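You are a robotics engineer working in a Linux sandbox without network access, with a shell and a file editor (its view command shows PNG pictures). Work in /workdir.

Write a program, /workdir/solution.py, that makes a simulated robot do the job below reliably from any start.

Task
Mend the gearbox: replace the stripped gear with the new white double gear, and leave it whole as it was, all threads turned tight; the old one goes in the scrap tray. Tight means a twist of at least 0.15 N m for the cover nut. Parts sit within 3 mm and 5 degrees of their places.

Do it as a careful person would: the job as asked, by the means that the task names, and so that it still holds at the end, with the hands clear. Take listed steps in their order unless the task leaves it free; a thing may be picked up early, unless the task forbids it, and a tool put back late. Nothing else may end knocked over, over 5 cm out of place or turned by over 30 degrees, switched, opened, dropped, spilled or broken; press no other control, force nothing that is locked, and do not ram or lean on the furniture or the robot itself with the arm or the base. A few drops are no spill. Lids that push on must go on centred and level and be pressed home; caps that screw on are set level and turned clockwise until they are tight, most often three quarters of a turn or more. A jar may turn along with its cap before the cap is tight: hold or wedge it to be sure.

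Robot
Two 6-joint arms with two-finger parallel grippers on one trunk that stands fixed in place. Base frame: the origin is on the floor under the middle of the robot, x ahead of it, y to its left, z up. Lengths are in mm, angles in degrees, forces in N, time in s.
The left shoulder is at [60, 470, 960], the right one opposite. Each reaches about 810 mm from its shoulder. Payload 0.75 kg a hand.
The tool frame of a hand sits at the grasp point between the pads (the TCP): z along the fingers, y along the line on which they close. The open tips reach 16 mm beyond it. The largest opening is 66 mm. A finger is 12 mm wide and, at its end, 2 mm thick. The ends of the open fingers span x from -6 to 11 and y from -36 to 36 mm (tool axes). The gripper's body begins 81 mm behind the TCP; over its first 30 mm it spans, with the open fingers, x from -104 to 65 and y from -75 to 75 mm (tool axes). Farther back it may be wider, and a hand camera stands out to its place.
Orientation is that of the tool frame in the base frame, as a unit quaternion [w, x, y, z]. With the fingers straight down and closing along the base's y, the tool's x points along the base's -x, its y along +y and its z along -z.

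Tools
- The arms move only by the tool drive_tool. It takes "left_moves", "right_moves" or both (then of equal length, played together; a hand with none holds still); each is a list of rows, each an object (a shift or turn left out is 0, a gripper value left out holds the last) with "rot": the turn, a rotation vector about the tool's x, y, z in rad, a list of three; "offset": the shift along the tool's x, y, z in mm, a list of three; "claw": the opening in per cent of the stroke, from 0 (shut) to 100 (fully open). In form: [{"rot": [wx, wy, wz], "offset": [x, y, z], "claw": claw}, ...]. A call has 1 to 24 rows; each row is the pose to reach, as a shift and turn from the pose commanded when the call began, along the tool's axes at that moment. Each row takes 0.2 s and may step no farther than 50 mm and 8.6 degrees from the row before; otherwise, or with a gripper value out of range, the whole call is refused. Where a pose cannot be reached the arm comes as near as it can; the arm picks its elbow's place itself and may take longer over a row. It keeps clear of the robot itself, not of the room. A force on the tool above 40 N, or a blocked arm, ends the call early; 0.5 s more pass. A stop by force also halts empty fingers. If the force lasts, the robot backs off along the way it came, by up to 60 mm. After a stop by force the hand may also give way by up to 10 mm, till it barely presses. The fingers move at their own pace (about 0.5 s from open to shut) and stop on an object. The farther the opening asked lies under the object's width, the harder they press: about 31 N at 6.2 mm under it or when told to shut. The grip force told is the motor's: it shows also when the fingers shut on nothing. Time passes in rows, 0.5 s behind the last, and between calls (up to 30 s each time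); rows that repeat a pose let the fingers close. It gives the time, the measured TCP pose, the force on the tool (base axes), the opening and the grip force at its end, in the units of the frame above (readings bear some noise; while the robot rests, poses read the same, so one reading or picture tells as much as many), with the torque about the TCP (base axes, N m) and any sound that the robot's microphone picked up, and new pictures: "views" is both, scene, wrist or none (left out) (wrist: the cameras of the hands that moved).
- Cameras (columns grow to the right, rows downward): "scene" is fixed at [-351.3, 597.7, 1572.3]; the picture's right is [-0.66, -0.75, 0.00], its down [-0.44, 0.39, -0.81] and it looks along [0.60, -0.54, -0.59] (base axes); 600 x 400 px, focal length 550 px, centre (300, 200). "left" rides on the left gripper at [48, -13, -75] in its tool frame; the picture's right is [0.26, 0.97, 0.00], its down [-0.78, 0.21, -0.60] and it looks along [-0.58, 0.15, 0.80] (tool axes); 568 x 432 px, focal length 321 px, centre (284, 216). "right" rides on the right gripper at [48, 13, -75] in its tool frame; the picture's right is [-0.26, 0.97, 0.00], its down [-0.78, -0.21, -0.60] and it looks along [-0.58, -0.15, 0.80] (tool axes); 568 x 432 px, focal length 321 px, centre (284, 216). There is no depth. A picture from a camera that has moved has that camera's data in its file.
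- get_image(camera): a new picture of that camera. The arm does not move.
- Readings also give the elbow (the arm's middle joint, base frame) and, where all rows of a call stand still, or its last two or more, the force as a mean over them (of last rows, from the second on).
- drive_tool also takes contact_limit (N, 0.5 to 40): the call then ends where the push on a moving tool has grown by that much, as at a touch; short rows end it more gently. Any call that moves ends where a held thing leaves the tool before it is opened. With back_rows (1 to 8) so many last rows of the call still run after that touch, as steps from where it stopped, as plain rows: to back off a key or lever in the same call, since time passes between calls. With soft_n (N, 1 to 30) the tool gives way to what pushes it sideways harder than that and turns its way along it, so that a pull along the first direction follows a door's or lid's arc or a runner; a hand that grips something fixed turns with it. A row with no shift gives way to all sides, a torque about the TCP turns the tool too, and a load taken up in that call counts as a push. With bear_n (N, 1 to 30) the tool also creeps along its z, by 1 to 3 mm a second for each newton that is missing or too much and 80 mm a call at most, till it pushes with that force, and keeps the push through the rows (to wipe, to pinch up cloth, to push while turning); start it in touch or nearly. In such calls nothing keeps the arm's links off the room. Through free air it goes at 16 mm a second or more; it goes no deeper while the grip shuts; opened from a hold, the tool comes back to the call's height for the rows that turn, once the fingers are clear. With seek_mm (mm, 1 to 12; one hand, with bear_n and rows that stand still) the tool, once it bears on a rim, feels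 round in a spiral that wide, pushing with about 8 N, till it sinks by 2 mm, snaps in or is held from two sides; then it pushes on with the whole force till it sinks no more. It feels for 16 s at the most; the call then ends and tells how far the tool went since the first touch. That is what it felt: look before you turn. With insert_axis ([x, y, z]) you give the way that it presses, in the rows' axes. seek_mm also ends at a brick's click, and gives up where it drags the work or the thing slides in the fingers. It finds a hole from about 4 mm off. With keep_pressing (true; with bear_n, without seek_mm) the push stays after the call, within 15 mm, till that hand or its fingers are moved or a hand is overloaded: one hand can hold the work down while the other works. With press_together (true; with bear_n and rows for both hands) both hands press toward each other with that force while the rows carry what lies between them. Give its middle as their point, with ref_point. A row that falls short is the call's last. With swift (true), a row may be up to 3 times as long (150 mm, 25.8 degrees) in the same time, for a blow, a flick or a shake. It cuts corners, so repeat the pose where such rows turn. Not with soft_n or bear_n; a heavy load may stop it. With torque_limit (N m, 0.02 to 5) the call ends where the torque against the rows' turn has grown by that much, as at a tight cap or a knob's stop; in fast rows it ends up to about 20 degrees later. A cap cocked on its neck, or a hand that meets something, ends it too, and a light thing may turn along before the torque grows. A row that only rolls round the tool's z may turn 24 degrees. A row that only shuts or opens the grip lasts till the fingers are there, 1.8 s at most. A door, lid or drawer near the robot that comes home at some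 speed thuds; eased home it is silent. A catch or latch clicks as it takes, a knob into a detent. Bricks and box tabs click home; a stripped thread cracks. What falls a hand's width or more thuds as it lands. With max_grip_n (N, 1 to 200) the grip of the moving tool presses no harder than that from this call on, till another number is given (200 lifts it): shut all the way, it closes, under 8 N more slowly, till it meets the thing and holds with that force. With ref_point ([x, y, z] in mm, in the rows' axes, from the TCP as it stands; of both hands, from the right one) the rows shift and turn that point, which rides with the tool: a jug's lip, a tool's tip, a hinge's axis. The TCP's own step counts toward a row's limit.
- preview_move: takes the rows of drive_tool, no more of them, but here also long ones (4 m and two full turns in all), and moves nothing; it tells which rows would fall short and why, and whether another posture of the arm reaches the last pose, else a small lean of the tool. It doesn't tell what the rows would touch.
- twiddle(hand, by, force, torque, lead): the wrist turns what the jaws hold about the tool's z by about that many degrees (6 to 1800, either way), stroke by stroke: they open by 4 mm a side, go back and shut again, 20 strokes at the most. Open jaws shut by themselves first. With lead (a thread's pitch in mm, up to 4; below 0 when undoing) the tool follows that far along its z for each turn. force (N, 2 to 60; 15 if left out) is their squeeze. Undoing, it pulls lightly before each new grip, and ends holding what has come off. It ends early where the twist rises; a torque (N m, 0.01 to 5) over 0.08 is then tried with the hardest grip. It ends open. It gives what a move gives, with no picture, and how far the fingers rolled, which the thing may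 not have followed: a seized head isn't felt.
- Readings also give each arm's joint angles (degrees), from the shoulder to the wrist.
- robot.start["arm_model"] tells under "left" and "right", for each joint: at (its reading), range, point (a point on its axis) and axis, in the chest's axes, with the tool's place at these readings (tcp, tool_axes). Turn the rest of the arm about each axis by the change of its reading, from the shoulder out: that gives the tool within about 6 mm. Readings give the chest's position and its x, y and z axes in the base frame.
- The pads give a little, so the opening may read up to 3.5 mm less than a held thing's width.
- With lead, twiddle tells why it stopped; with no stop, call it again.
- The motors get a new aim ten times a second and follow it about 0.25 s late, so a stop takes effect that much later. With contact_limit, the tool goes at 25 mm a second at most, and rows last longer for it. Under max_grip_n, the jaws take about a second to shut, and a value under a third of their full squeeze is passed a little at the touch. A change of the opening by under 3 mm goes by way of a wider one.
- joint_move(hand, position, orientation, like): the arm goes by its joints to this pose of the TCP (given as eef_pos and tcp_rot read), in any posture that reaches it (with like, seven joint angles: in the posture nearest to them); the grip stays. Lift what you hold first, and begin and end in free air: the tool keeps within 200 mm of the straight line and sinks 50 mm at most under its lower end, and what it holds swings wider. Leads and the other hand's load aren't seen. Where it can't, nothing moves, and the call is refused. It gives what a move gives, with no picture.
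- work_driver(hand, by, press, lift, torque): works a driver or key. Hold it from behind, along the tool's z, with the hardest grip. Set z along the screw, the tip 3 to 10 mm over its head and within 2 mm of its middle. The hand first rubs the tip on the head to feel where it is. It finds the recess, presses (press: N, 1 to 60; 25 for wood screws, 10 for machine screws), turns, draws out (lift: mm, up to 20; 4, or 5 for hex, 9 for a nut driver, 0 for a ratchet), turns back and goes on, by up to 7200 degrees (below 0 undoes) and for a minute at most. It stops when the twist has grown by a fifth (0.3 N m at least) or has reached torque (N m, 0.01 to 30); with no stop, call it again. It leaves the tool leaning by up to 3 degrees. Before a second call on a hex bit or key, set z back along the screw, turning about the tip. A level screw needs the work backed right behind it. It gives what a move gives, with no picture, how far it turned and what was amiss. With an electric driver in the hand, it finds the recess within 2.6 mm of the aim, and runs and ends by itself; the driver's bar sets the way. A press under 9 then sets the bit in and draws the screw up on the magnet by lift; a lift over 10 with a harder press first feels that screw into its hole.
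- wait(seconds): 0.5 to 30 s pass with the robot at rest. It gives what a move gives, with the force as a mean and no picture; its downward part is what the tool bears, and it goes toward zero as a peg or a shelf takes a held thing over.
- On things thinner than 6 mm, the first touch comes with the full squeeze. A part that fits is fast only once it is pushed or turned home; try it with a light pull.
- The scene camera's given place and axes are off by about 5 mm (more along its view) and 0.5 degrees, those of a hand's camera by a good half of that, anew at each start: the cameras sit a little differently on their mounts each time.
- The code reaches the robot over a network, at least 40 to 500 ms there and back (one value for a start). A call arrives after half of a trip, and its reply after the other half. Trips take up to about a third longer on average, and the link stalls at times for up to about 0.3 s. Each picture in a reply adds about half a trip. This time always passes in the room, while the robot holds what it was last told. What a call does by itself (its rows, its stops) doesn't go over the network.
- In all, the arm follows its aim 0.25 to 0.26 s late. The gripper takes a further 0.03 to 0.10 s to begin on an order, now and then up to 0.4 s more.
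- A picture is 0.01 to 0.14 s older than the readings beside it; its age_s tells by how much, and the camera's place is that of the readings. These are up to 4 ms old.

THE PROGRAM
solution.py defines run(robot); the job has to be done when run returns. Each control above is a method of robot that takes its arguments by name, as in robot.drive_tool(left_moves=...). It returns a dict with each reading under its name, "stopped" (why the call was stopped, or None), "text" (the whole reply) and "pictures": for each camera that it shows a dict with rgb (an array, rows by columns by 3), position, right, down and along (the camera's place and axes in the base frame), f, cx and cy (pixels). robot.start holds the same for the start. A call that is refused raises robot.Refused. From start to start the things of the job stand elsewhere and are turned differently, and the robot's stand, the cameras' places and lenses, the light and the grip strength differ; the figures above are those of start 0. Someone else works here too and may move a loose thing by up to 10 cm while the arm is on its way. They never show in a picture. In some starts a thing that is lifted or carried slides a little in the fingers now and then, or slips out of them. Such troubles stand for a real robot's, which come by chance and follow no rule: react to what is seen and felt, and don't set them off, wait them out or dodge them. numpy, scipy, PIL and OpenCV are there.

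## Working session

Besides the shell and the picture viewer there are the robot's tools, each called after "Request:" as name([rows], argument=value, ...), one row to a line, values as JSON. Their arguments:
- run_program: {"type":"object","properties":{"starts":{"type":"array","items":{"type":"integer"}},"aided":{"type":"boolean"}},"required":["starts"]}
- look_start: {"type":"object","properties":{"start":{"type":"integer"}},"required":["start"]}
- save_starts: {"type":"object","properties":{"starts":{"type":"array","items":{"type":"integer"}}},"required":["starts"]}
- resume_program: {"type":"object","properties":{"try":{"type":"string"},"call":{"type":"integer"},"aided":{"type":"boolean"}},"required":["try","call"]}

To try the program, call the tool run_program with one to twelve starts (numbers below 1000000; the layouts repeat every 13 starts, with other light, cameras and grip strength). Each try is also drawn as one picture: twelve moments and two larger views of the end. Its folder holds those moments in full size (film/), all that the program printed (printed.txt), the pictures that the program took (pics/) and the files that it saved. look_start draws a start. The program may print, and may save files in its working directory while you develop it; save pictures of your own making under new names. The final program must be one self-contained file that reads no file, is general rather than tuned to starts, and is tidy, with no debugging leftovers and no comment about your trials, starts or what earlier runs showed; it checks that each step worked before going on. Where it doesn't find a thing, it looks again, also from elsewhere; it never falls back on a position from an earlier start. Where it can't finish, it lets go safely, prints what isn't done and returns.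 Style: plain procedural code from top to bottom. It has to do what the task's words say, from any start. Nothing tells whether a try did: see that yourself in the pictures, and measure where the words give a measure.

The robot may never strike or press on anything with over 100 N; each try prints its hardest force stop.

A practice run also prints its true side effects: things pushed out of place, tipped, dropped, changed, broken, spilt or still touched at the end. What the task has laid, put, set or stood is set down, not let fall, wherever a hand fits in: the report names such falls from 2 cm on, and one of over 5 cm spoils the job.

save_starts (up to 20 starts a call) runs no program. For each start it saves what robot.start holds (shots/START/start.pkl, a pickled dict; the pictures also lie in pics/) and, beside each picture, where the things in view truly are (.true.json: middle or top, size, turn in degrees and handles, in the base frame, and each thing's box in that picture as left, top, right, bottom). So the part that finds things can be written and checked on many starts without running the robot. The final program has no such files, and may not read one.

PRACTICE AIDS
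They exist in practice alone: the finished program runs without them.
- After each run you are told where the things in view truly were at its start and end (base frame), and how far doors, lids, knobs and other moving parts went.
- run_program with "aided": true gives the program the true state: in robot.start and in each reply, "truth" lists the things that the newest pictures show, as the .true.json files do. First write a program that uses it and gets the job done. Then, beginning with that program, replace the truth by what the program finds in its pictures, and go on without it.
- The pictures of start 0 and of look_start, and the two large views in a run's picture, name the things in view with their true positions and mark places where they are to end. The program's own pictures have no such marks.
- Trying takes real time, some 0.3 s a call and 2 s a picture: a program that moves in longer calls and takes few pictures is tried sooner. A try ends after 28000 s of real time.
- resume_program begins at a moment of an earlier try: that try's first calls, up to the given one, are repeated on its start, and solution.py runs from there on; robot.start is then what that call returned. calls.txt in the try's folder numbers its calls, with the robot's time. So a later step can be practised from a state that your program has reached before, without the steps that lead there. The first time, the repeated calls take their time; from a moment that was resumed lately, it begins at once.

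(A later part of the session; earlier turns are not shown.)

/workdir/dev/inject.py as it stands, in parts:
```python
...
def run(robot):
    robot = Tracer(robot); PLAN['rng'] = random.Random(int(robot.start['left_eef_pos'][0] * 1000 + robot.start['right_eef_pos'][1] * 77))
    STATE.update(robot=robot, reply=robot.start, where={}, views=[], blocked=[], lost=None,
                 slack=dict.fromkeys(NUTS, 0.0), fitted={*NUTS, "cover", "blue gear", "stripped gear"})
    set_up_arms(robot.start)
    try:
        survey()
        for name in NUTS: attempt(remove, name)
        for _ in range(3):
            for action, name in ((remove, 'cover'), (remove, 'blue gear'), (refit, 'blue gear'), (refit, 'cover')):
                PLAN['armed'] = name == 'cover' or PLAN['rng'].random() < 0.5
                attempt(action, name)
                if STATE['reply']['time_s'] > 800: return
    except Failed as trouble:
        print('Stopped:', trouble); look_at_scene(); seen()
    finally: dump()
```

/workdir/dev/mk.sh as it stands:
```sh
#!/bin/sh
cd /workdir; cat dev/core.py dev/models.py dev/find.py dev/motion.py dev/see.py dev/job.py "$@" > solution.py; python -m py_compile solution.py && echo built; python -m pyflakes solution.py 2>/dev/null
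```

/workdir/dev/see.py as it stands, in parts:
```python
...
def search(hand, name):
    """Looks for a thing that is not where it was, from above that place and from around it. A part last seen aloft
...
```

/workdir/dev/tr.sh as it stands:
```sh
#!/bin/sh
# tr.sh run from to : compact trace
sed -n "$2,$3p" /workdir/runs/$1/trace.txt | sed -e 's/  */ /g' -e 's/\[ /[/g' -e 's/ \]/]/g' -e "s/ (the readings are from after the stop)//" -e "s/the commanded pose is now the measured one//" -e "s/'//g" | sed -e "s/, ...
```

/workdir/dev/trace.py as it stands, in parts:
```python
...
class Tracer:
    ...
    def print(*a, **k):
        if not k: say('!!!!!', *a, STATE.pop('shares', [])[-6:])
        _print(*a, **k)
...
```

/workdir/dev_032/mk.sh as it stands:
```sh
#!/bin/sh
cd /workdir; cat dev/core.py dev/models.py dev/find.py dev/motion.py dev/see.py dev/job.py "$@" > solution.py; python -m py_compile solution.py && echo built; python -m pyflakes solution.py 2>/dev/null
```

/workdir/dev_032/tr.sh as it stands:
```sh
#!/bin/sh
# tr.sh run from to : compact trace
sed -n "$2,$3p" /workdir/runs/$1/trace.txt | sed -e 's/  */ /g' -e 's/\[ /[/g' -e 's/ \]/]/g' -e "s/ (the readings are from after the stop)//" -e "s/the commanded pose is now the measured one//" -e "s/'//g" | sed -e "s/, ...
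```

Request:
run_program(starts=[150,151,152,153,154,155,156,157,158,159,160,161], aided=true)

```text
start 150: the program ran to its end; ended at 704 s after 486 calls; force stops 0; side effects: none; picture: runs/037_start150/film.png
truly, at the start (base frame, mm): gearbox frame middle [465.0, -133.0, 769.0], turned -129.0 degrees; pinion middle [492.0, -99.0, 772.0], turned -129.0 degrees; white double gear middle [325.0, -222.0, 737.0], turned -180.0 degrees; blue gear middle [444.0, -158.0, 789.0], turned -129.0 degrees; gearbox cover middle [465.0, -133.0, 806.0], turned -129.0 degrees; cover nut middle [513.0, -74.0, 817.0], turned -129.0 degrees; cover nut middle [416.0, -192.0, 817.0], turned -129.0 degrees; stripped gear middle [469.0, -129.0, 783.0], turned -129.0 degrees; scrap tray top [583.0, 58.0, 724.0], turned -158.0 degrees; insulated screwdriver middle [432.0, -337.0, 726.0], turned 135.0 degrees; short link middle [458.0, -375.0, 728.0], turned -155.0 degrees; circuit board middle [339.0, -467.0, 726.0], turned -130.0 degrees; long link middle [585.0, -260.0, 728.0], turned -127.0 degrees; cross screwdriver middle [389.0, -573.0, 735.0], turned -131.0 degrees; red meter lead middle [654.0, -251.0, 726.0]; enter key middle [621.0, -501.0, 739.0], slid to -0.0 (shut 0.0, open 2.0)
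truly, at the end (base frame, mm): gearbox frame middle [460.0, -138.0, 769.0], turned -131.0 degrees; pinion middle [488.0, -104.0, 772.0], turned -149.0 degrees; white double gear middle [464.0, -133.0, 783.0], turned 126.0 degrees; blue gear middle [439.0, -162.0, 789.0], turned 166.0 degrees; gearbox cover middle [460.0, -138.0, 806.0], turned -131.0 degrees; cover nut middle [509.0, -80.0, 817.0], turned 118.0 degrees; cover nut middle [410.0, -195.0, 817.0], turned 116.0 degrees; stripped gear middle [588.0, 68.0, 741.0], turned -104.0 degrees; scrap tray top [582.0, 58.0, 724.0], turned -158.0 degrees; circuit board middle [339.0, -467.0, 726.0], turned -130.0 degrees; short link middle [458.0, -375.0, 728.0], turned -155.0 degrees; insulated screwdriver middle [432.0, -337.0, 726.0], turned 135.0 degrees; cross screwdriver middle [389.0, -573.0, 735.0], turned -131.0 degrees; pen middle [389.0, -643.0, 725.0], turned -123.0 degrees; solder dispenser middle [467.0, -629.0, 729.0], turned 145.0 degrees; iron cord middle [264.0, -700.0, 726.0]
truly, parts that move: enter key slides from 0 (shut) to 2 (open) mm: -0 at the start, -0 to -0 on the way, -0 at the end; printed wheel turns from 0 (shut) to 360 (open) degrees: 0 at the start, 0 to 0 on the way, 0 at the end; space bar slides from 0 (shut) to 2 (open) mm: -0 at the start, -0 to -0 on the way, -0 at the end; direction switch turns from -25 (shut) to 25 (open) degrees: -0 at the start, -0 to -0 on the way, -0 at the end; speed knob turns from 0 (shut) to 270 (open) degrees: 0 at the start, 0 to 0 on the way, 0 at the end

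start 151: the program ran to its end; ended at 698 s after 485 calls; force stops 0; side effects: none; picture: runs/037_start151/film.png
truly, at the start (base frame, mm): gearbox frame middle [428.0, -34.0, 769.0], turned -72.0 degrees; pinion middle [415.0, 8.0, 772.0], turned -72.0 degrees; white double gear middle [348.0, -195.0, 737.0], turned -46.0 degrees; blue gear middle [438.0, -65.0, 789.0], turned -72.0 degrees; gearbox cover middle [428.0, -34.0, 806.0], turned -72.0 degrees; cover nut middle [405.0, 38.0, 817.0], turned -72.0 degrees; cover nut middle [452.0, -107.0, 817.0], turned -72.0 degrees; stripped gear middle [428.0, -28.0, 783.0], turned -72.0 degrees; scrap tray top [403.0, 216.0, 724.0], turned -94.0 degrees; scrap tray middle [403.0, 216.0, 734.0], turned -94.0 degrees; test probe middle [554.0, 190.0, 726.0], turned -90.0 degrees; printed wheel middle [572.0, 298.0, 760.0], turned to 0.0 degrees (shut 0.0, open 360.0); insulated screwdriver middle [544.0, -183.0, 726.0], turned 180.0 degrees; long link middle [597.0, -20.0, 728.0], turned -82.0 degrees
truly, at the end (base frame, mm): gearbox frame middle [419.0, -34.0, 769.0], turned -74.0 degrees; pinion middle [407.0, 9.0, 772.0], turned -72.0 degrees; white double gear middle [417.0, -28.0, 783.0], turned -75.0 degrees; blue gear middle [428.0, -65.0, 789.0], turned -100.0 degrees; gearbox cover middle [420.0, -33.0, 806.0], turned -74.0 degrees; cover nut middle [398.0, 39.0, 817.0], turned -69.0 degrees; cover nut middle [440.0, -107.0, 817.0], turned -146.0 degrees; stripped gear middle [410.0, 218.0, 741.0], turned -56.0 degrees; scrap tray top [403.0, 217.0, 724.0], turned -94.0 degrees; scrap tray middle [403.0, 217.0, 734.0], turned -94.0 degrees; printed wheel middle [572.0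, 298.0, 760.0], turned to 0.0 degrees (shut 0.0, open 360.0); circuit board middle [570.0, -340.0, 726.0], turned -85.0 degrees
truly, parts that move: printed wheel turns from 0 (shut) to 360 (open) degrees: 0 at the start, 0 to 0 on the way, 0 at the end; speed knob turns from 0 (shut) to 270 (open) degrees: 0 at the start, 0 to 0 on the way, 0 at the end; space bar slides from 0 (shut) to 2 (open) mm: -0 at the start, -0 to -0 on the way, -0 at the end; enter key slides from 0 (shut) to 2 (open) mm: -0 at the start, -0 to -0 on the way, -0 at the end; solder wire slides from 0 (shut) to 45 (open) mm: 0 at the start, 0 to 0 on the way, 0 at the end; direction switch turns from -25 (shut) to 25 (open) degrees: -0 at the start, -0 to -0 on the way, -0 at the end

start 152: the program ran to its end; ended at 835 s after 547 calls; force stops 0; side effects: none; picture: runs/037_start152/film.png
truly, at the start (base frame, mm): gearbox frame middle [391.0, 83.0, 769.0], turned -85.0 degrees; pinion middle [387.0, 127.0, 772.0], turned -85.0 degrees; white double gear middle [502.0, -66.0, 737.0], turned 22.0 degrees; blue gear middle [393.0, 51.0, 789.0], turned -85.0 degrees; gearbox cover middle [391.0, 83.0, 806.0], turned -85.0 degrees; cover nut middle [385.0, 159.0, 817.0], turned -85.0 degrees; cover nut middle [397.0, 7.0, 817.0], turned -85.0 degrees; stripped gear middle [391.0, 89.0, 783.0], turned -85.0 degrees; scrap tray top [518.0, 169.0, 724.0], turned 176.0 degrees; scrap tray middle [518.0, 169.0, 734.0], turned 176.0 degrees; test probe middle [604.0, 240.0, 726.0], turned -90.0 degrees; printed wheel middle [622.0, 348.0, 760.0], turned to 0.0 degrees (shut 0.0, open 360.0); motor test rig middle [622.0, 420.0, 751.0], turned -90.0 degrees
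truly, at the end (base frame, mm): gearbox frame middle [371.0, 70.0, 769.0], turned -91.0 degrees; pinion middle [371.0, 114.0, 772.0], turned -69.0 degrees; white double gear middle [371.0, 76.0, 783.0], turned 24.0 degrees; blue gear middle [370.0, 38.0, 789.0], turned -46.0 degrees; gearbox cover middle [371.0, 70.0, 806.0], turned -91.0 degrees; cover nut middle [372.0, 146.0, 817.0], turned -97.0 degrees; cover nut middle [370.0, -6.0, 817.0], turned 168.0 degrees; stripped gear middle [518.0, 169.0, 741.0], turned -76.0 degrees; scrap tray top [518.0, 169.0, 724.0], turned 176.0 degrees; speed knob middle [609.0, 482.0, 752.0], turned to 0.0 degrees (shut 0.0, open 270.0); printed wheel middle [622.0, 348.0, 760.0], turned to 0.0 degrees (shut 0.0, open 360.0); scrap tray middle [518.0, 169.0, 734.0], turned 176.0 degrees; motor test rig middle [622.0, 420.0, 751.0], turned -90.0 degrees
truly, parts that move: printed wheel turns from 0 (shut) to 360 (open) degrees: 0 at the start, 0 to 0 on the way, 0 at the end; speed knob turns from 0 (shut) to 270 (open) degrees: 0 at the start, 0 to 0 on the way, 0 at the end; direction switch turns from -25 (shut) to 25 (open) degrees: -0 at the start, -0 to -0 on the way, -0 at the end; meter dial turns from 0 (shut) to 270 (open) degrees: 0 at the start, 0 to 0 on the way, 0 at the end; space bar slides from 0 (shut) to 2 (open) mm: -0 at the start, -0 to -0 on the way, -0 at the end

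start 153: the program ran to its end; ended at 732 s after 508 calls; force stops 0; side effects: none; picture: runs/037_start153/film.png
truly, at the start (base frame, mm): gearbox frame middle [428.0, -7.0, 769.0], turned -57.0 degrees; pinion middle [404.0, 30.0, 772.0], turned -57.0 degrees; white double gear middle [402.0, -180.0, 737.0], turned 54.0 degrees; blue gear middle [445.0, -34.0, 789.0], turned -57.0 degrees; gearbox cover middle [428.0, -7.0, 806.0], turned -57.0 degrees; cover nut middle [387.0, 57.0, 817.0], turned -57.0 degrees; cover nut middle [469.0, -71.0, 817.0], turned -57.0 degrees; stripped gear middle [426.0, -2.0, 783.0], turned -57.0 degrees; scrap tray top [403.0, 199.0, 724.0], turned -111.0 degrees; scrap tray middle [403.0, 199.0, 734.0], turned -111.0 degrees; test probe middle [554.0, 190.0, 726.0], turned -90.0 degrees; printed wheel middle [572.0, 298.0, 760.0], turned to 0.0 degrees (shut 0.0, open 360.0); insulated screwdriver middle [544.0, -183.0, 726.0], turned 180.0 degrees; short link middle [589.0, -191.0, 728.0], turned -110.0 degrees; circuit board middle [570.0, -340.0, 726.0], turned -85.0 degrees; motor test rig middle [572.0, 370.0, 751.0], turned -90.0 degrees
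truly, at the end (base frame, mm): gearbox frame middle [422.0, -7.0, 769.0], turned -59.0 degrees; pinion middle [399.0, 31.0, 772.0], turned -10.0 degrees; white double gear middle [419.0, -2.0, 783.0], turned 28.0 degrees; blue gear middle [438.0, -35.0, 789.0], turned -57.0 degrees; gearbox cover middle [422.0, -6.0, 806.0], turned -59.0 degrees; cover nut middle [383.0, 59.0, 817.0], turned -32.0 degrees; cover nut middle [461.0, -72.0, 817.0], turned -128.0 degrees; stripped gear middle [399.0, 209.0, 741.0], turned -38.0 degrees; scrap tray top [403.0, 199.0, 724.0], turned -111.0 degrees; scrap tray middle [403.0, 199.0, 734.0], turned -111.0 degrees; speed knob middle [559.0, 432.0, 752.0], turned to 0.0 degrees (shut 0.0, open 270.0); motor test rig middle [572.0, 370.0, 751.0], turned -90.0 degrees; printed wheel middle [572.0, 298.0, 760.0], turned to 0.0 degrees (shut 0.0, open 360.0); circuit board middle [570.0, -340.0, 726.0], turned -85.0 degrees
truly, parts that move: printed wheel turns from 0 (shut) to 360 (open) degrees: 0 at the start, 0 to 0 on the way, 0 at the end; speed knob turns from 0 (shut) to 270 (open) degrees: 0 at the start, 0 to 0 on the way, 0 at the end; space bar slides from 0 (shut) to 2 (open) mm: -0 at the start, -0 to -0 on the way, -0 at the end; enter key slides from 0 (shut) to 2 (open) mm: -0 at the start, -0 to -0 on the way, -0 at the end; direction switch turns from -25 (shut) to 25 (open) degrees: -0 at the start, -0 to -0 on the way, -0 at the end

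start 154: the program ran to its end; ended at 786 s after 497 calls; force stops 0; side effects: none; picture: runs/037_start154/film.png
truly, at the start (base frame, mm): gearbox frame middle [439.0, -57.0, 769.0], turned -121.0 degrees; pinion middle [462.0, -19.0, 772.0], turned -121.0 degrees; white double gear middle [574.0, -123.0, 737.0], turned 71.0 degrees; blue gear middle [423.0, -84.0, 789.0], turned -121.0 degrees; gearbox cover middle [439.0, -57.0, 806.0], turned -121.0 degrees; cover nut middle [478.0, 9.0, 817.0], turned -121.0 degrees; cover nut middle [401.0, -122.0, 817.0], turned -121.0 degrees; stripped gear middle [443.0, -52.0, 783.0], turned -121.0 degrees; scrap tray top [591.0, 72.0, 724.0], turned -144.0 degrees; scrap tray middle [591.0, 72.0, 734.0], turned -144.0 degrees; insulated screwdriver middle [468.0, -301.0, 726.0], turned 135.0 degrees
truly, at the end (base frame, mm): gearbox frame middle [436.0, -59.0, 769.0], turned -122.0 degrees; pinion middle [459.0, -22.0, 772.0], turned -149.0 degrees; white double gear middle [439.0, -54.0, 783.0], turned 42.0 degrees; blue gear middle [419.0, -86.0, 789.0], turned 177.0 degrees; gearbox cover middle [436.0, -59.0, 806.0], turned -122.0 degrees; cover nut middle [476.0, 6.0, 817.0], turned 129.0 degrees; cover nut middle [395.0, -123.0, 817.0], turned 123.0 degrees; stripped gear middle [593.0, 69.0, 741.0], turned -98.0 degrees; scrap tray top [591.0, 72.0, 724.0], turned -144.0 degrees; circuit board middle [375.0, -431.0, 726.0], turned -130.0 degrees; cross screwdriver middle [424.0, -537.0, 735.0], turned -131.0 degrees; short link middle [493.0, -339.0, 728.0], turned -155.0 degrees; insulated screwdriver middle [468.0, -301.0, 726.0], turned 135.0 degrees; pen middle [424.0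, -608.0, 725.0], turned -123.0 degrees; iron cord middle [299.0, -665.0, 726.0]; solder dispenser middle [502.0, -594.0, 729.0], turned 145.0 degrees
truly, parts that move: printed wheel turns from 0 (shut) to 360 (open) degrees: 0 at the start, 0 to 0 on the way, 0 at the end; space bar slides from 0 (shut) to 2 (open) mm: -0 at the start, -0 to -0 on the way, -0 at the end; enter key slides from 0 (shut) to 2 (open) mm: -0 at the start, -0 to -0 on the way, -0 at the end; direction switch turns from -25 (shut) to 25 (open) degrees: -0 at the start, -0 to -0 on the way, -0 at the end

start 155: the program ran to its end; ended at 798 s after 580 calls; force stops 0; side effects: none; picture: runs/037_start155/film.png
truly, at the start (base frame, mm): gearbox frame middle [379.0, 59.0, 769.0], turned -65.0 degrees; pinion middle [361.0, 99.0, 772.0], turned -65.0 degrees; white double gear middle [333.0, -137.0, 737.0], turned -110.0 degrees; blue gear middle [393.0, 30.0, 789.0], turned -65.0 degrees; gearbox cover middle [379.0, 59.0, 806.0], turned -65.0 degrees; cover nut middle [347.0, 128.0, 817.0], turned -65.0 degrees; cover nut middle [411.0, -10.0, 817.0], turned -65.0 degrees; stripped gear middle [378.0, 65.0, 783.0], turned -65.0 degrees; scrap tray top [380.0, 242.0, 724.0], turned -72.0 degrees; insulated screwdriver middle [544.0, -83.0, 726.0], turned 180.0 degrees; scrap tray middle [380.0, 242.0, 734.0], turned -72.0 degrees; short link middle [589.0, -91.0, 728.0], turned -110.0 degrees; circuit board middle [570.0, -240.0, 726.0], turned -85.0 degrees; long link middle [597.0, 80.0, 728.0], turned -82.0 degrees; test probe middle [554.0, 290.0, 726.0], turned -90.0 degrees; printed wheel middle [572.0, 398.0, 760.0], turned to 0.0 degrees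 (shut 0.0, open 360.0)
truly, at the end (base frame, mm): gearbox frame middle [377.0, 73.0, 769.0], turned -81.0 degrees; pinion middle [371.0, 117.0, 772.0], turned -130.0 degrees; white double gear middle [377.0, 79.0, 783.0], turned -101.0 degrees; blue gear middle [383.0, 42.0, 789.0], turned -16.0 degrees; gearbox cover middle [378.0, 73.0, 806.0], turned -81.0 degrees; cover nut middle [365.0, 148.0, 817.0], turned -70.0 degrees; cover nut middle [389.0, -2.0, 817.0], turned -173.0 degrees; stripped gear middle [383.0, 236.0, 741.0], turned -60.0 degrees; scrap tray top [380.0, 242.0, 724.0], turned -72.0 degrees; scrap tray middle [380.0, 242.0, 734.0], turned -72.0 degrees; printed wheel middle [572.0, 398.0, 760.0], turned to 0.0 degrees (shut 0.0, open 360.0); speed knob middle [559.0, 532.0, 752.0], turned to 0.0 degrees (shut 0.0, open 270.0); motor test rig middle [572.0, 470.0, 751.0], turned -90.0 degrees; test probe middle [554.0, 290.0, 726.0], turned -90.0 degrees; USB plug middle [648.0, 452.0, 752.0], turned -96.0 degrees
truly, parts that move: printed wheel turns from 0 (shut) to 360 (open) degrees: 0 at the start, 0 to 0 on the way, 0 at the end; speed knob turns from 0 (shut) to 270 (open) degrees: 0 at the start, 0 to 0 on the way, 0 at the end; direction switch turns from -25 (shut) to 25 (open) degrees: -0 at the start, -0 to -0 on the way, -0 at the end
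Once more: the white gear is not where it was

start 156: the program ran to its end; ended at 1026 s after 568 calls; force stops 0; side effects: none; picture: runs/037_start156/film.png
truly, at the start (base frame, mm): gearbox frame middle [447.0, 52.0, 769.0], turned -106.0 degrees; pinion middle [459.0, 95.0, 772.0], turned -106.0 degrees; white double gear middle [389.0, -131.0, 737.0], turned 9.0 degrees; blue gear middle [439.0, 22.0, 789.0], turned -106.0 degrees; gearbox cover middle [447.0, 52.0, 806.0], turned -106.0 degrees; cover nut middle [468.0, 125.0, 817.0], turned -106.0 degrees; cover nut middle [427.0, -21.0, 817.0], turned -106.0 degrees; stripped gear middle [450.0, 58.0, 783.0], turned -106.0 degrees; scrap tray top [472.0, 218.0, 724.0], turned -92.0 degrees; scrap tray middle [472.0, 218.0, 734.0], turned -92.0 degrees; test probe middle [604.0, 240.0, 726.0], turned -90.0 degrees; printed wheel middle [622.0, 348.0, 760.0], turned to 0.0 degrees (shut 0.0, open 360.0)
truly, at the end (base frame, mm): gearbox frame middle [443.0, 47.0, 769.0], turned -107.0 degrees; pinion middle [456.0, 89.0, 772.0], turned -97.0 degrees; white double gear middle [445.0, 53.0, 783.0], turned -15.0 degrees; blue gear middle [434.0, 17.0, 789.0], turned -65.0 degrees; gearbox cover middle [444.0, 47.0, 806.0], turned -107.0 degrees; cover nut middle [465.0, 120.0, 817.0], turned -142.0 degrees; cover nut middle [421.0, -26.0, 817.0], turned 160.0 degrees; stripped gear middle [468.0, 221.0, 741.0], turned -90.0 degrees; scrap tray top [472.0, 218.0, 724.0], turned -92.0 degrees; scrap tray middle [472.0, 218.0, 734.0], turned -92.0 degrees
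truly, parts that move: printed wheel turns from 0 (shut) to 360 (open) degrees: 0 at the start, 0 to 0 on the way, 0 at the end; speed knob turns from 0 (shut) to 270 (open) degrees: 0 at the start, 0 to 0 on the way, 0 at the end; space bar slides from 0 (shut) to 2 (open) mm: -0 at the start, -0 to -0 on the way, -0 at the end; direction switch turns from -25 (shut) to 25 (open) degrees: -0 at the start, -0 to -0 on the way, -0 at the end; test button slides from 0 (shut) to 2 (open) mm: -0 at the start, -0 to -0 on the way, -0 at the end; meter dial turns from 0 (shut) to 270 (open) degrees: 0 at the start, 0 to 0 on the way, 0 at the end
Once more: the right nut is not where it was
Once more: the right nut did not go on

start 157: the program ran to its end; ended at 708 s after 462 calls; force stops 0; side effects: none; picture: runs/037_start157/film.png
truly, at the start (base frame, mm): gearbox frame middle [338.0, 27.0, 769.0], turned -68.0 degrees; pinion middle [321.0, 68.0, 772.0], turned -68.0 degrees; white double gear middle [353.0, -154.0, 737.0], turned -25.0 degrees; blue gear middle [350.0, -3.0, 789.0], turned -68.0 degrees; gearbox cover middle [338.0, 27.0, 806.0], turned -68.0 degrees; cover nut middle [309.0, 97.0, 817.0], turned -68.0 degrees; cover nut middle [366.0, -44.0, 817.0], turned -68.0 degrees; stripped gear middle [336.0, 33.0, 783.0], turned -68.0 degrees; scrap tray top [402.0, 241.0, 724.0], turned -83.0 degrees; scrap tray middle [402.0, 241.0, 734.0], turned -83.0 degrees; insulated screwdriver middle [494.0, -133.0, 726.0], turned 180.0 degrees; test probe middle [504.0, 240.0, 726.0], turned -90.0 degrees; short link middle [539.0, -141.0, 728.0], turned -110.0 degrees; long link middle [547.0, 30.0, 728.0], turned -82.0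 degrees; printed wheel middle [522.0, 348.0, 760.0], turned to 0.0 degrees (shut 0.0, open 360.0); circuit board middle [520.0, -290.0, 726.0], turned -85.0 degrees
truly, at the end (base frame, mm): gearbox frame middle [332.0, 25.0, 769.0], turned -73.0 degrees; pinion middle [319.0, 67.0, 772.0], turned -106.0 degrees; white double gear middle [330.0, 31.0, 783.0], turned -45.0 degrees; blue gear middle [341.0, -5.0, 789.0], turned -113.0 degrees; gearbox cover middle [332.0, 25.0, 806.0], turned -74.0 degrees; cover nut middle [310.0, 98.0, 817.0], turned -51.0 degrees; cover nut middle [354.0, -48.0, 817.0], turned -143.0 degrees; stripped gear middle [397.0, 246.0, 741.0], turned -45.0 degrees; scrap tray top [402.0, 241.0, 724.0], turned -83.0 degrees; scrap tray middle [402.0, 241.0, 734.0], turned -83.0 degrees; printed wheel middle [522.0, 348.0, 760.0], turned to 0.0 degrees (shut 0.0, open 360.0); motor test rig middle [522.0, 420.0, 751.0], turned -90.0 degrees; circuit board middle [520.0, -290.0, 726.0], turned -85.0 degrees; test probe middle [504.0, 240.0, 726.0], turned -90.0 degrees; cross screwdriver middle [630.0, -330.0, 735.0], turned -86.0 degrees
truly, parts that move: printed wheel turns from 0 (shut) to 360 (open) degrees: 0 at the start, 0 to 0 on the way, 0 at the end; speed knob turns from 0 (shut) to 270 (open) degrees: 0 at the start, 0 to 0 on the way, 0 at the end; direction switch turns from -25 (shut) to 25 (open) degrees: -0 at the start, -0 to -0 on the way, -0 at the end; enter key slides from 0 (shut) to 2 (open) mm: -0 at the start, -0 to -0 on the way, -0 at the end

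start 158: the program ran to its end; ended at 848 s after 530 calls; force stops 0; side effects: none; picture: runs/037_start158/film.png
truly, at the start (base frame, mm): gearbox frame middle [440.0, 39.0, 769.0], turned -104.0 degrees; pinion middle [451.0, 82.0, 772.0], turned -104.0 degrees; white double gear middle [397.0, -133.0, 737.0], turned -80.0 degrees; blue gear middle [432.0, 8.0, 789.0], turned -104.0 degrees; gearbox cover middle [440.0, 39.0, 806.0], turned -104.0 degrees; cover nut middle [459.0, 113.0, 817.0], turned -104.0 degrees; cover nut middle [421.0, -34.0, 817.0], turned -104.0 degrees; stripped gear middle [442.0, 45.0, 783.0], turned -104.0 degrees; scrap tray top [490.0, 225.0, 724.0], turned -117.0 degrees; insulated screwdriver middle [594.0, -133.0, 726.0], turned 180.0 degrees; short link middle [639.0, -141.0, 728.0], turned -110.0 degrees; circuit board middle [620.0, -290.0, 726.0], turned -85.0 degrees; scrap tray middle [490.0, 225.0, 734.0], turned -117.0 degrees; long link middle [647.0, 30.0, 728.0], turned -82.0 degrees; test probe middle [604.0, 240.0, 726.0], turned -90.0 degrees; cross screwdriver middle [730.0, -330.0, 735.0], turned -86.0 degrees
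truly, at the end (base frame, mm): gearbox frame middle [426.0, 25.0, 769.0], turned -106.0 degrees; pinion middle [438.0, 67.0, 772.0], turned -87.0 degrees; white double gear middle [428.0, 31.0, 783.0], turned -74.0 degrees; blue gear middle [417.0, -6.0, 789.0], turned -65.0 degrees; gearbox cover middle [426.0, 25.0, 806.0], turned -106.0 degrees; cover nut middle [447.0, 98.0, 817.0], turned -110.0 degrees; cover nut middle [405.0, -48.0, 817.0], turned 159.0 degrees; stripped gear middle [487.0, 226.0, 741.0], turned -79.0 degrees; scrap tray top [490.0, 225.0, 724.0], turned -117.0 degrees; scrap tray middle [490.0, 225.0, 734.0], turned -117.0 degrees; printed wheel middle [622.0, 348.0, 760.0], turned to 0.0 degrees (shut 0.0, open 360.0); motor test rig middle [622.0, 420.0, 751.0], turned -90.0 degrees; circuit board middle [620.0, -290.0, 726.0], turned -85.0 degrees
truly, parts that move: speed knob turns from 0 (shut) to 270 (open) degrees: 0 at the start, 0 to 0 on the way, 0 at the end; printed wheel turns from 0 (shut) to 360 (open) degrees: 0 at the start, 0 to 0 on the way, 0 at the end; direction switch turns from -25 (shut) to 25 (open) degrees: -0 at the start, -0 to -0 on the way, -0 at the end
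Once more: the left nut is not where it was

start 159: the program ran to its end; ended at 858 s after 527 calls; force stops 0; side effects: none; picture: runs/037_start159/film.png
truly, at the start (base frame, mm): gearbox frame middle [434.0, -48.0, 769.0], turned -88.0 degrees; pinion middle [432.0, -4.0, 772.0], turned -88.0 degrees; white double gear middle [312.0, -82.0, 737.0], turned -177.0 degrees; blue gear middle [435.0, -80.0, 789.0], turned -88.0 degrees; gearbox cover middle [434.0, -48.0, 806.0], turned -88.0 degrees; cover nut middle [431.0, 28.0, 817.0], turned -88.0 degrees; cover nut middle [436.0, -124.0, 817.0], turned -88.0 degrees; stripped gear middle [435.0, -42.0, 783.0], turned -88.0 degrees; scrap tray top [321.0, 160.0, 724.0], turned -89.0 degrees; scrap tray middle [321.0, 160.0, 734.0], turned -89.0 degrees; insulated screwdriver middle [494.0, -233.0, 726.0], turned 180.0 degrees; short link middle [539.0, -241.0, 728.0], turned -110.0 degrees; printed wheel middle [522.0, 248.0, 760.0], turned to 0.0 degrees (shut 0.0, open 360.0); test probe middle [504.0, 140.0, 726.0], turned -90.0 degrees; circuit board middle [520.0, -390.0, 726.0], turned -85.0 degrees; long link middle [547.0, -70.0, 728.0], turned -82.0 degrees
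truly, at the end (base frame, mm): gearbox frame middle [416.0, -34.0, 769.0], turned -78.0 degrees; pinion middle [407.0, 9.0, 772.0], turned -72.0 degrees; white double gear middle [415.0, -28.0, 783.0], turned 140.0 degrees; blue gear middle [423.0, -65.0, 789.0], turned -123.0 degrees; gearbox cover middle [416.0, -34.0, 806.0], turned -78.0 degrees; cover nut middle [401.0, 40.0, 817.0], turned -83.0 degrees; cover nut middle [432.0, -108.0, 817.0], turned -158.0 degrees; stripped gear middle [326.0, 162.0, 741.0], turned -76.0 degrees; scrap tray top [321.0, 160.0, 724.0], turned -89.0 degrees; scrap tray middle [321.0, 160.0, 734.0], turned -89.0 degrees; circuit board middle [520.0, -390.0, 726.0], turned -85.0 degrees; motor test rig middle [522.0, 320.0, 751.0], turned -90.0 degrees; printed wheel middle [522.0, 248.0, 760.0], turned to 0.0 degrees (shut 0.0, open 360.0); insulated screwdriver middle [494.0, -233.0, 726.0], turned 180.0 degrees; short link middle [539.0, -241.0, 728.0], turned -110.0 degrees; cross screwdriver middle [630.0, -430.0, 735.0], turned -86.0 degrees
truly, parts that move: printed wheel turns from 0 (shut) to 360 (open) degrees: 0 at the start, 0 to 0 on the way, 0 at the end; speed knob turns from 0 (shut) to 270 (open) degrees: 0 at the start, 0 to 0 on the way, 0 at the end; space bar slides from 0 (shut) to 2 (open) mm: -0 at the start, -0 to -0 on the way, -0 at the end; direction switch turns from -25 (shut) to 25 (open) degrees: -0 at the start, -0 to -0 on the way, -0 at the end

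start 160: the program ran to its end; ended at 747 s after 448 calls; force stops 0; side effects: none; picture: runs/037_start160/film.png
truly, at the start (base frame, mm): gearbox frame middle [313.0, 184.0, 769.0], turned -108.0 degrees; pinion middle [327.0, 225.0, 772.0], turned -108.0 degrees; white double gear middle [291.0, -39.0, 737.0], turned 156.0 degrees; blue gear middle [303.0, 153.0, 789.0], turned -108.0 degrees; gearbox cover middle [313.0, 184.0, 806.0], turned -108.0 degrees; cover nut middle [337.0, 256.0, 817.0], turned -108.0 degrees; cover nut middle [290.0, 111.0, 817.0], turned -108.0 degrees; stripped gear middle [316.0, 189.0, 783.0], turned -108.0 degrees; scrap tray top [342.0, 367.0, 724.0], turned -80.0 degrees; printed wheel middle [472.0, 498.0, 760.0], turned to 0.0 degrees (shut 0.0, open 360.0); scrap tray middle [342.0, 367.0, 734.0], turned -80.0 degrees; test probe middle [454.0, 390.0, 726.0], turned -90.0 degrees; insulated screwdriver middle [444.0, 17.0, 726.0], turned 180.0 degrees; short link middle [489.0, 9.0, 728.0], turned -110.0 degrees; USB cable middle [563.0, 421.0, 735.0]; motor test rig middle [472.0, 570.0, 751.0], turned -90.0 degrees
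truly, at the end (base frame, mm): gearbox frame middle [303.0, 182.0, 769.0], turned -109.0 degrees; pinion middle [317.0, 224.0, 772.0], turned -93.0 degrees; white double gear middle [305.0, 188.0, 783.0], turned -156.0 degrees; blue gear middle [293.0, 152.0, 789.0], turned -74.0 degrees; gearbox cover middle [303.0, 183.0, 806.0], turned -109.0 degrees; cover nut middle [327.0, 254.0, 817.0], turned -121.0 degrees; cover nut middle [279.0, 110.0, 817.0], turned -124.0 degrees; stripped gear middle [334.0, 368.0, 741.0], turned -80.0 degrees; scrap tray top [342.0, 367.0, 724.0], turned -80.0 degrees; scrap tray middle [342.0, 367.0, 734.0], turned -80.0 degrees; printed wheel middle [472.0, 498.0, 760.0], turned to 0.0 degrees (shut 0.0, open 360.0); test probe middle [454.0, 390.0, 726.0], turned -90.0 degrees; motor test rig middle [472.0, 570.0, 751.0], turned -90.0 degrees; USB cable middle [563.0, 421.0, 735.0]; iron cord middle [581.0, -359.0, 726.0]; circuit board middle [470.0, -140.0, 726.0], turned -85.0 degrees
truly, parts that move: printed wheel turns from 0 (shut) to 360 (open) degrees: 0 at the start, 0 to 0 on the way, 0 at the end; spray button slides from 0 (shut) to 6 (open) mm: -0 at the start, -0 to -0 on the way, -0 at the end; speed knob turns from 0 (shut) to 270 (open) degrees: 0 at the start, 0 to 0 on the way, 0 at the end; space bar slides from 0 (shut) to 2 (open) mm: -0 at the start, -0 to -0 on the way, -0 at the end; direction switch turns from -25 (shut) to 25 (open) degrees: -0 at the start, -0 to -0 on the way, -0 at the end

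start 161: the program ran to its end; ended at 749 s after 519 calls; force stops 0; side effects: none; picture: runs/037_start161/film.png
truly, at the start (base frame, mm): gearbox frame middle [411.0, 13.0, 769.0], turned -109.0 degrees; pinion middle [425.0, 54.0, 772.0], turned -109.0 degrees; white double gear middle [399.0, -136.0, 737.0], turned -167.0 degrees; blue gear middle [400.0, -18.0, 789.0], turned -109.0 degrees; gearbox cover middle [411.0, 13.0, 806.0], turned -109.0 degrees; cover nut middle [435.0, 85.0, 817.0], turned -109.0 degrees; cover nut middle [386.0, -59.0, 817.0], turned -109.0 degrees; stripped gear middle [414.0, 18.0, 783.0], turned -109.0 degrees; scrap tray top [464.0, 198.0, 724.0], turned -92.0 degrees; scrap tray middle [464.0, 198.0, 734.0], turned -92.0 degrees; test probe middle [554.0, 190.0, 726.0], turned -90.0 degrees; printed wheel middle [572.0, 298.0, 760.0], turned to 0.0 degrees (shut 0.0, open 360.0); insulated screwdriver middle [544.0, -183.0, 726.0], turned 180.0 degrees; long link middle [597.0, -20.0, 728.0], turned -82.0 degrees; short link middle [589.0, -191.0, 728.0], turned -110.0 degrees; red meter lead middle [640.0, 35.0, 726.0]
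truly, at the end (base frame, mm): gearbox frame middle [399.0, 14.0, 769.0], turned -104.0 degrees; pinion middle [410.0, 57.0, 772.0], turned -70.0 degrees; white double gear middle [400.0, 20.0, 783.0], turned 156.0 degrees; blue gear middle [391.0, -17.0, 789.0], turned -168.0 degrees; gearbox cover middle [400.0, 14.0, 806.0], turned -104.0 degrees; cover nut middle [418.0, 88.0, 817.0], turned -117.0 degrees; cover nut middle [380.0, -59.0, 817.0], turned 143.0 degrees; stripped gear middle [472.0, 197.0, 741.0], turned -85.0 degrees; scrap tray top [464.0, 198.0, 724.0], turned -92.0 degrees; speed knob middle [559.0, 432.0, 752.0], turned to 0.0 degrees (shut 0.0, open 270.0); scrap tray middle [464.0, 198.0, 734.0], turned -92.0 degrees; printed wheel middle [572.0, 298.0, 760.0], turned to 0.0 degrees (shut 0.0, open 360.0); motor test rig middle [572.0, 370.0, 751.0], turned -90.0 degrees; circuit board middle [570.0, -340.0, 726.0], turned -85.0 degrees; test probe middle [554.0, 190.0, 726.0], turned -90.0 degrees; motor return lead middle [598.0, 534.0, 726.0]
truly, parts that move: printed wheel turns from 0 (shut) to 360 (open) degrees: 0 at the start, 0 to 0 on the way, 0 at the end; speed knob turns from 0 (shut) to 270 (open) degrees: 0 at the start, 0 to 0 on the way, 0 at the end; direction switch turns from -25 (shut) to 25 (open) degrees: -0 at the start, -0 to -0 on the way, -0 at the end
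```

```bash
cd /workdir/dev; cat anom.py; python anom.py 037 | cut -c1-220 | head -60; grep -h 'frame' ../runs/037_start155/trace.txt | sed -e 's/;.*//' | uniq; grep -n '=====\|!!!!!' ../runs/037_start155/trace.txt
```

```text
import re,glob,sys,numpy as np,collections
pat=re.compile(r' *(\d+) t=(\d+) (\w) (\S+) \[(.*?)\] off \[(.*?)\] F \[(.*?)\] (\S+) w (\S+)')
for f in sorted(sum((glob.glob(f'/workdir/runs/{p}*/trace.txt') for p in sys.argv[1:]),[])):
    out=[];step='';cnt=collections.Counter()
    for l in open(f):
        if l.startswith('====='): step=l[6:].strip()
        if 'settled False' in l: out.append('unsettled:'+step)
        m=pat.match(l)
        if not m: continue
        F=np.array(m[7].split(','),float)
        if F[2]>17 or F[2]<-9.5 and 'holds' not in m[4] or np.hypot(*F[:2])>20: out.append('%s %s %s'%(m[1],m[4],F.round(0)))
        if m[4].startswith(('press_on<work','lower<settle','tighten<','slide_gearbox')): cnt[step,m[4]]+=1
    out+=['%s %s x%d'%(*k,v) for k,v in cnt.items() if v>(8 if k[1].startswith(('tighten','slide')) else 4)]
    print(f.split('/')[-2],' | '.join(out)[:420])
037_start150 
037_start151 
037_start152 refit right nut lower<settle x5
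037_start153 refit blue gear press_on<work_home x6
037_start154 
037_start155 refit right nut lower<settle x7 | refit left nut lower<settle x5
037_start156 
037_start157 
037_start158 remove right nut lower<settle x8
037_start159 
037_start160 
037_start161 345 press_on<start_thread [-12. -21.  11.] | 346 press<start_thread [-11. -21.  11.]
      truth frame 378 69 769 y-67 t0
      truth frame 375 59 769 y-76 t0
      truth frame 374 59 769 y-76 t0
      truth frame 373 60 769 y-77 t0
      truth frame 374 54 769 y-77 t0
      truth frame 377 73 769 y-81 t0
33:===== remove left nut
112:===== remove right nut
192:===== remove cover
211:===== remove blue gear
229:===== scrap stripped gear
259:===== refit white gear
265:!!!!! Once more: the white gear is not where it was []
315:===== refit blue gear
348:===== refit cover
382:===== refit right nut
515:===== refit left nut
632:===== slide_back
634:===== withdraw left
637:===== withdraw right
```

```bash
cd /workdir; python - <<'E'
import re,glob
rows=[]
for f in sorted(glob.glob('runs/037_start*/trace.txt')):
    L=open(f).read().split('\n')
    for i,l in enumerate(L):
        if 'travel<come_down' in l and i+1<len(L) and 'rel' in L[i+1]:
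            m=re.search(r'rel \[([^\]]*)\]',L[i+1]); H=re.search(r'H\(([^)]*)\)',L[i+1]); sh=re.search(r"\['(\w\w)",L[i+1])
            off=re.search(r'off \[([^\]]*)\]',l).group(1).split()
            rows.append((f[14:17],sh.group(1),[float(x) for x in m.group(1).split()],H and H.group(1),off[2]))
for k in ('co','bl','wh','le','ri'):
    print(k,[(r[0],round(r[2][2]),r[3] and r[3].split()[2]) for r in rows if r[1]==k])
E
```

```text
co [('150', 62, '867'), ('151', 61, '868'), ('152', 61, '869'), ('153', 59, '865'), ('154', 60, '865'), ('155', 60, '867'), ('156', 63, '869'), ('157', 60, '867'), ('158', 62, '868'), ('159', 60, '866'), ('160', 62, '868'), ('161', 57, '863')]
bl [('150', 61, '849'), ('151', 75, '864'), ('152', 77, '865'), ('153', 81, '870'), ('154', 63, '851'), ('155', 67, '855'), ('156', 76, '865'), ('157', 74, '863'), ('158', 74, '862'), ('159', 78, '867'), ('160', 64, '853'), ('161', 77, '866')]
wh [('150', 83, '865'), ('151', 85, '868'), ('152', 83, '865'), ('153', 82, '865'), ('154', 74, '857'), ('155', 83, '866'), ('156', 85, '867'), ('157', 80, '863'), ('158', 85, '869'), ('159', 84, '867'), ('160', 81, '863'), ('161', 85, '868')]
le [('150', 54, '872'), ('151', 50, '867'), ('152', 50, '867'), ('153', 52, '868'), ('154', 54, '871'), ('155', 38, '856'), ('156', 54, '871'), ('157', 54, '871'), ('158', 57, '874'), ('159', 50, '867'), ('159', 30, '845'), ('160', 47, '864'), ('161', 54, '870')]
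ri [('150', 53, '869'), ('151', 57, '873'), ('152', 53, '870'), ('153', 57, '874'), ('154', 40, '857'), ('155', 56, '872'), ('156', 56, '872'), ('156', 55, '872'), ('157', 49, '866'), ('158', 47, '864'), ('159', 52, '869'), ('160', 41, '859'), ('161', 52, '870')]
```

```bash
cd /workdir; n=$(grep -n 'did not go on' runs/037_start156/trace.txt | cut -d: -f1); dev/tr.sh 037_start156 $((n-36)) $((n+1)) 230
```

```text
334 t=598 r set_claw<shut_on [404.9 -268.7 739.9] off [0. 4.5 -2.8] F [3.6, 2.1, -0.6] 0.01 w 20.4 32.8 roll 4.8 
335 t=600 r lift<pick_up [408.2 -267.5 773.2] off [-1.1 3. -8.9] F [3.1, 2.0, -3.4] 0.0 w 20.4 33.0 roll 4.5 
337 t=605 r travel<come_down [433.4 -27.4 883.5] off [1.6 -0. 6.3] F [-8.7, -9.9, -1.0] 0.0 w 20.4 33.1 roll 61.4 
 #338 gearbox [456.5 52.5 764.4] -105.0 [ri 0.82, ge 0.79] T(448 51 769 y-106 t0) grip [4. -0.1 19.1] rel [7.7 -5.6 55.5] tilt [-0. -0.7] H(419 -27 872 y-176 t2)
339 t=607 r lower<come_down [436. -25.3 862.1] off [0.3 3.8 10.9] F [0.0, 0.5, 2.0] 0.0 w 20.4 33.1 roll 61.3 
 #340 gearbox [456.1 52.3 764.4] -104.9 [ri 0.83, ge 0.79] T(448 51 769 y-106 t0) grip [4. -0.1 19.2] rel [4.7 -3.3 34.] tilt [-0. -0.7] H(421 -26 850 y-176 t2)
341 t=609 r lower<come_down [441.1 -23. 841.4] off [1. 2.6 11.1] F [0.6, 2.2, 1.6] 0.03 w 20.4 33.3 roll 61.3 
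342 t=610 r relax<come_down [441.8 -22.3 841.5] off [-0.1 1.2 -2.] F [2.1, 3.7, 0.1] 0.0 w 20.4 33.0 roll 61.5 
 #343 gearbox [456.8 52.1 764.3] -104.8 [ri 0.82, ge 0.79] T(448 51 769 y-106 t0) grip [4. -0.2 19.2] rel [0.1 0.6 13.4] tilt [-0.2 0.] H(428 -22 830 y-177 t1)
344 t=613 r poise<start_thread [442. -23. 839.2] off [1.9 2.6 8.8] F [-4.5, -6.5, 0.2] 0.03 w 20.4 33.0 roll 61.5 
345 t=615 r press_on<start_thread [443.5 -21.3 836.4] off [3.4 4.3 15.4] F [-2.2, -1.1, 8.1] 0.01 w 20.4 33.1 roll 61.5 
 #346 gearbox [456.6 52.2 764.2] -104.7 [ri 0.84, ge 0.77] T(448 51 769 y-106 t0) grip [4. -0.2 19.1] rel [-1.4 2.1 8.5] tilt [-0.1 0.2] H(429 -21 825 y-177 t1)
347 t=617 r centre_again<start_thread [442.6 -22.4 836.6] off [-1.7 -1.9 -15.4] F [-0.6, 0.2, -4.0] 0.01 w 20.4 32.6 roll 61.5 
348 t=618 r nudge<centre_again [442.8 -22.2 839.7] off [-0.1 -2.1 -12.3] F [8.8, 11.3, -0.8] 0.0 w 20.4 32.5 roll 61.5 
349 t=619 r centre_again<start_thread [442.7 -22.2 840.] off [-0.2 -2.1 -12.] F [9.0, 10.3, -1.9] 0.01 w 20.4 33.3 roll 61.5 
350 t=622 r poise<centre_again [442.8 -20.3 841.8] off [3. 3.4 12.8] F [-1.2, -1.6, 0.7] 0.01 w 20.4 32.6 roll 61.5 
351 t=640 r press_on<start_thread [444.4 -15.5 835.1] off [4.6 8.2 15.5] F [-5.4, -5.9, 0.9] -0.01 w 20.4 32.7 roll 62.9 [the right tool went since the first touch: [2.7, 6.6, 0.5]]
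352 t=641 r press<start_thread [444.4 -15.6 835.1] off [4.4 8. 14.6] F [-5.0, -2.9, 1.5] 0.03 w 20.4 32.8 roll 62.9 
353 t=644 r start_thread<put_on [441.1 -11.3 833.5] off [1.9 8.8 13.] F [-6.1, -3.9, 1.2] -0.02 w 20.4 32.9 roll 9.6 
354 t=649 r start_thread<put_on [445.4 -25.2 834.2] off [10.8 0.1 13.7] F [-4.7, -9.7, 0.9] 0.0 w 20.4 33.1 roll 159.2 
355 t=650 r holds_fast<start_thread [442.8 -21.9 838.] off [5.3 -0.1 -2.8] F [5.1, 6.6, -0.6] 0.02 w 20.4 33.3 roll 159.5 
356 t=651 r holds_fast<start_thread [442.6 -21.9 838.4] off [5.1 -0.1 -4.9] F [-3.6, -4.5, -1.6] -0.03 w 20.4 32.2 roll 159.5 
357 t=652 r holds_fast<start_thread [442.4 -21.9 839.8] off [4.9 -0.1 -6.] F [-3.1, -5.2, -2.5] -0.01 w 20.4 33.2 roll 159.5 
358 t=654 r holds_fast<start_thread [442.3 -22. 841.1] off [4.8 -0.2 -7.2] F [-3.5, -4.0, -2.8] 0.0 w 20.4 32.7 roll 159.5 
359 t=655 r holds_fast<start_thread [442.2 -22.1 842.8] off [4.7 -0.3 -8.] F [-1.0, -1.4, -2.6] 0.01 w 20.4 32.9 roll 159.5 
360 t=656 r holds_fast<start_thread [442.2 -22.3 844.5] off [4.7 -0.5 -8.8] F [-1.9, -3.3, -2.6] -0.04 w 20.4 33.3 roll 159.5 
361 t=657 r lift<draw_off [442.6 -21.4 854.5] off [5.4 0.6 -12.3] F [10.1, 12.1, -1.0] -0.02 w 20.4 32.9 roll 159.5 
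362 t=660 r draw_off<put_on [441.5 -22.1 855.7] off [4.3 -0.1 -11.1] F [8.6, 10.4, -1.2] 0.01 w 20.4 33.1 roll 0.9 
 #363 gearbox [459.3 47.9 770.4] -106.8 [ge 0.81, ge 0.80] T(450 48 769 y-108 t0) grip [4.2 -0.2 19.] rel [0.5 1.1 22.] tilt [-1.4 -1.8] H(428 -27 845 y-116 t2)
364 t=662 r regain_aim<travel [441.9 -22.2 849.5] off [0. 0. 0.] F [7.2, 8.0, 0.2] -0.01 w 20.4 33.1 roll 0.3 stopped in row 2 (right hand): the force on the tool changed by as much as was asked; the commanded pose now lies on the
365 t=665 r travel<park [438.2 -181.9 776.5] off [6. 8.3 13.6] F [1.8, 0.7, 2.0] 0.0 w 20.4 33.0 roll 2.2 
367 t=669 r touch_down<park [433.5 -186.5 738.9] off [0. 0. 0.] F [0.4, -0.2, -0.3] -0.03 w 20.4 33.2 roll 2.9 stopped in row 10 (right hand): the force on the tool changed by as much as was asked; the commanded pose now lies on t
368 t=670 r relax<let_go [432. -188.1 739.1] off [-0.3 -0.7 3.3] F [-3.0, -2.7, 0.7] -0.04 w 20.4 33.1 roll 2.9 
369 t=671 r set_claw<let_go [432.1 -188. 739.1] off [-0.2 -0.6 3.3] F [-1.4, -1.4, 1.3] -0.01 w 33.3 0.1 roll 2.9 
370 t=673 r lift<let_go [431.7 -187.9 770.4] off [-5.5 -4.3 -13.5] F [0.7, 0.5, -4.8] -0.03 w 33.3 0.0 roll 3.0 
 #371 right nut [429.3 -190.3 719.9] 37.0 [ri 0.76, ri 0.82] T(418 -191 727 y-131 t0) 
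!!!!! Once more: the right nut did not go on []
372 t=676 r travel<come_down [426.9 -195.6 790.9] off [1.2 1.1 9.1] F [0.9, 0.3, 2.4] -0.04 w 33.3 0.0 roll 4.3 
```

```bash
cd /workdir/dev; sed -i "s/> 800: return/> 470: return/" inject.py; ./mk.sh; cp ../solution.py final_037.py; awk 'length>120' ../solution.py; ./mk.sh /workdir/dev/trace.py /workdir/dev/inject.py
```

```text
built
built
```

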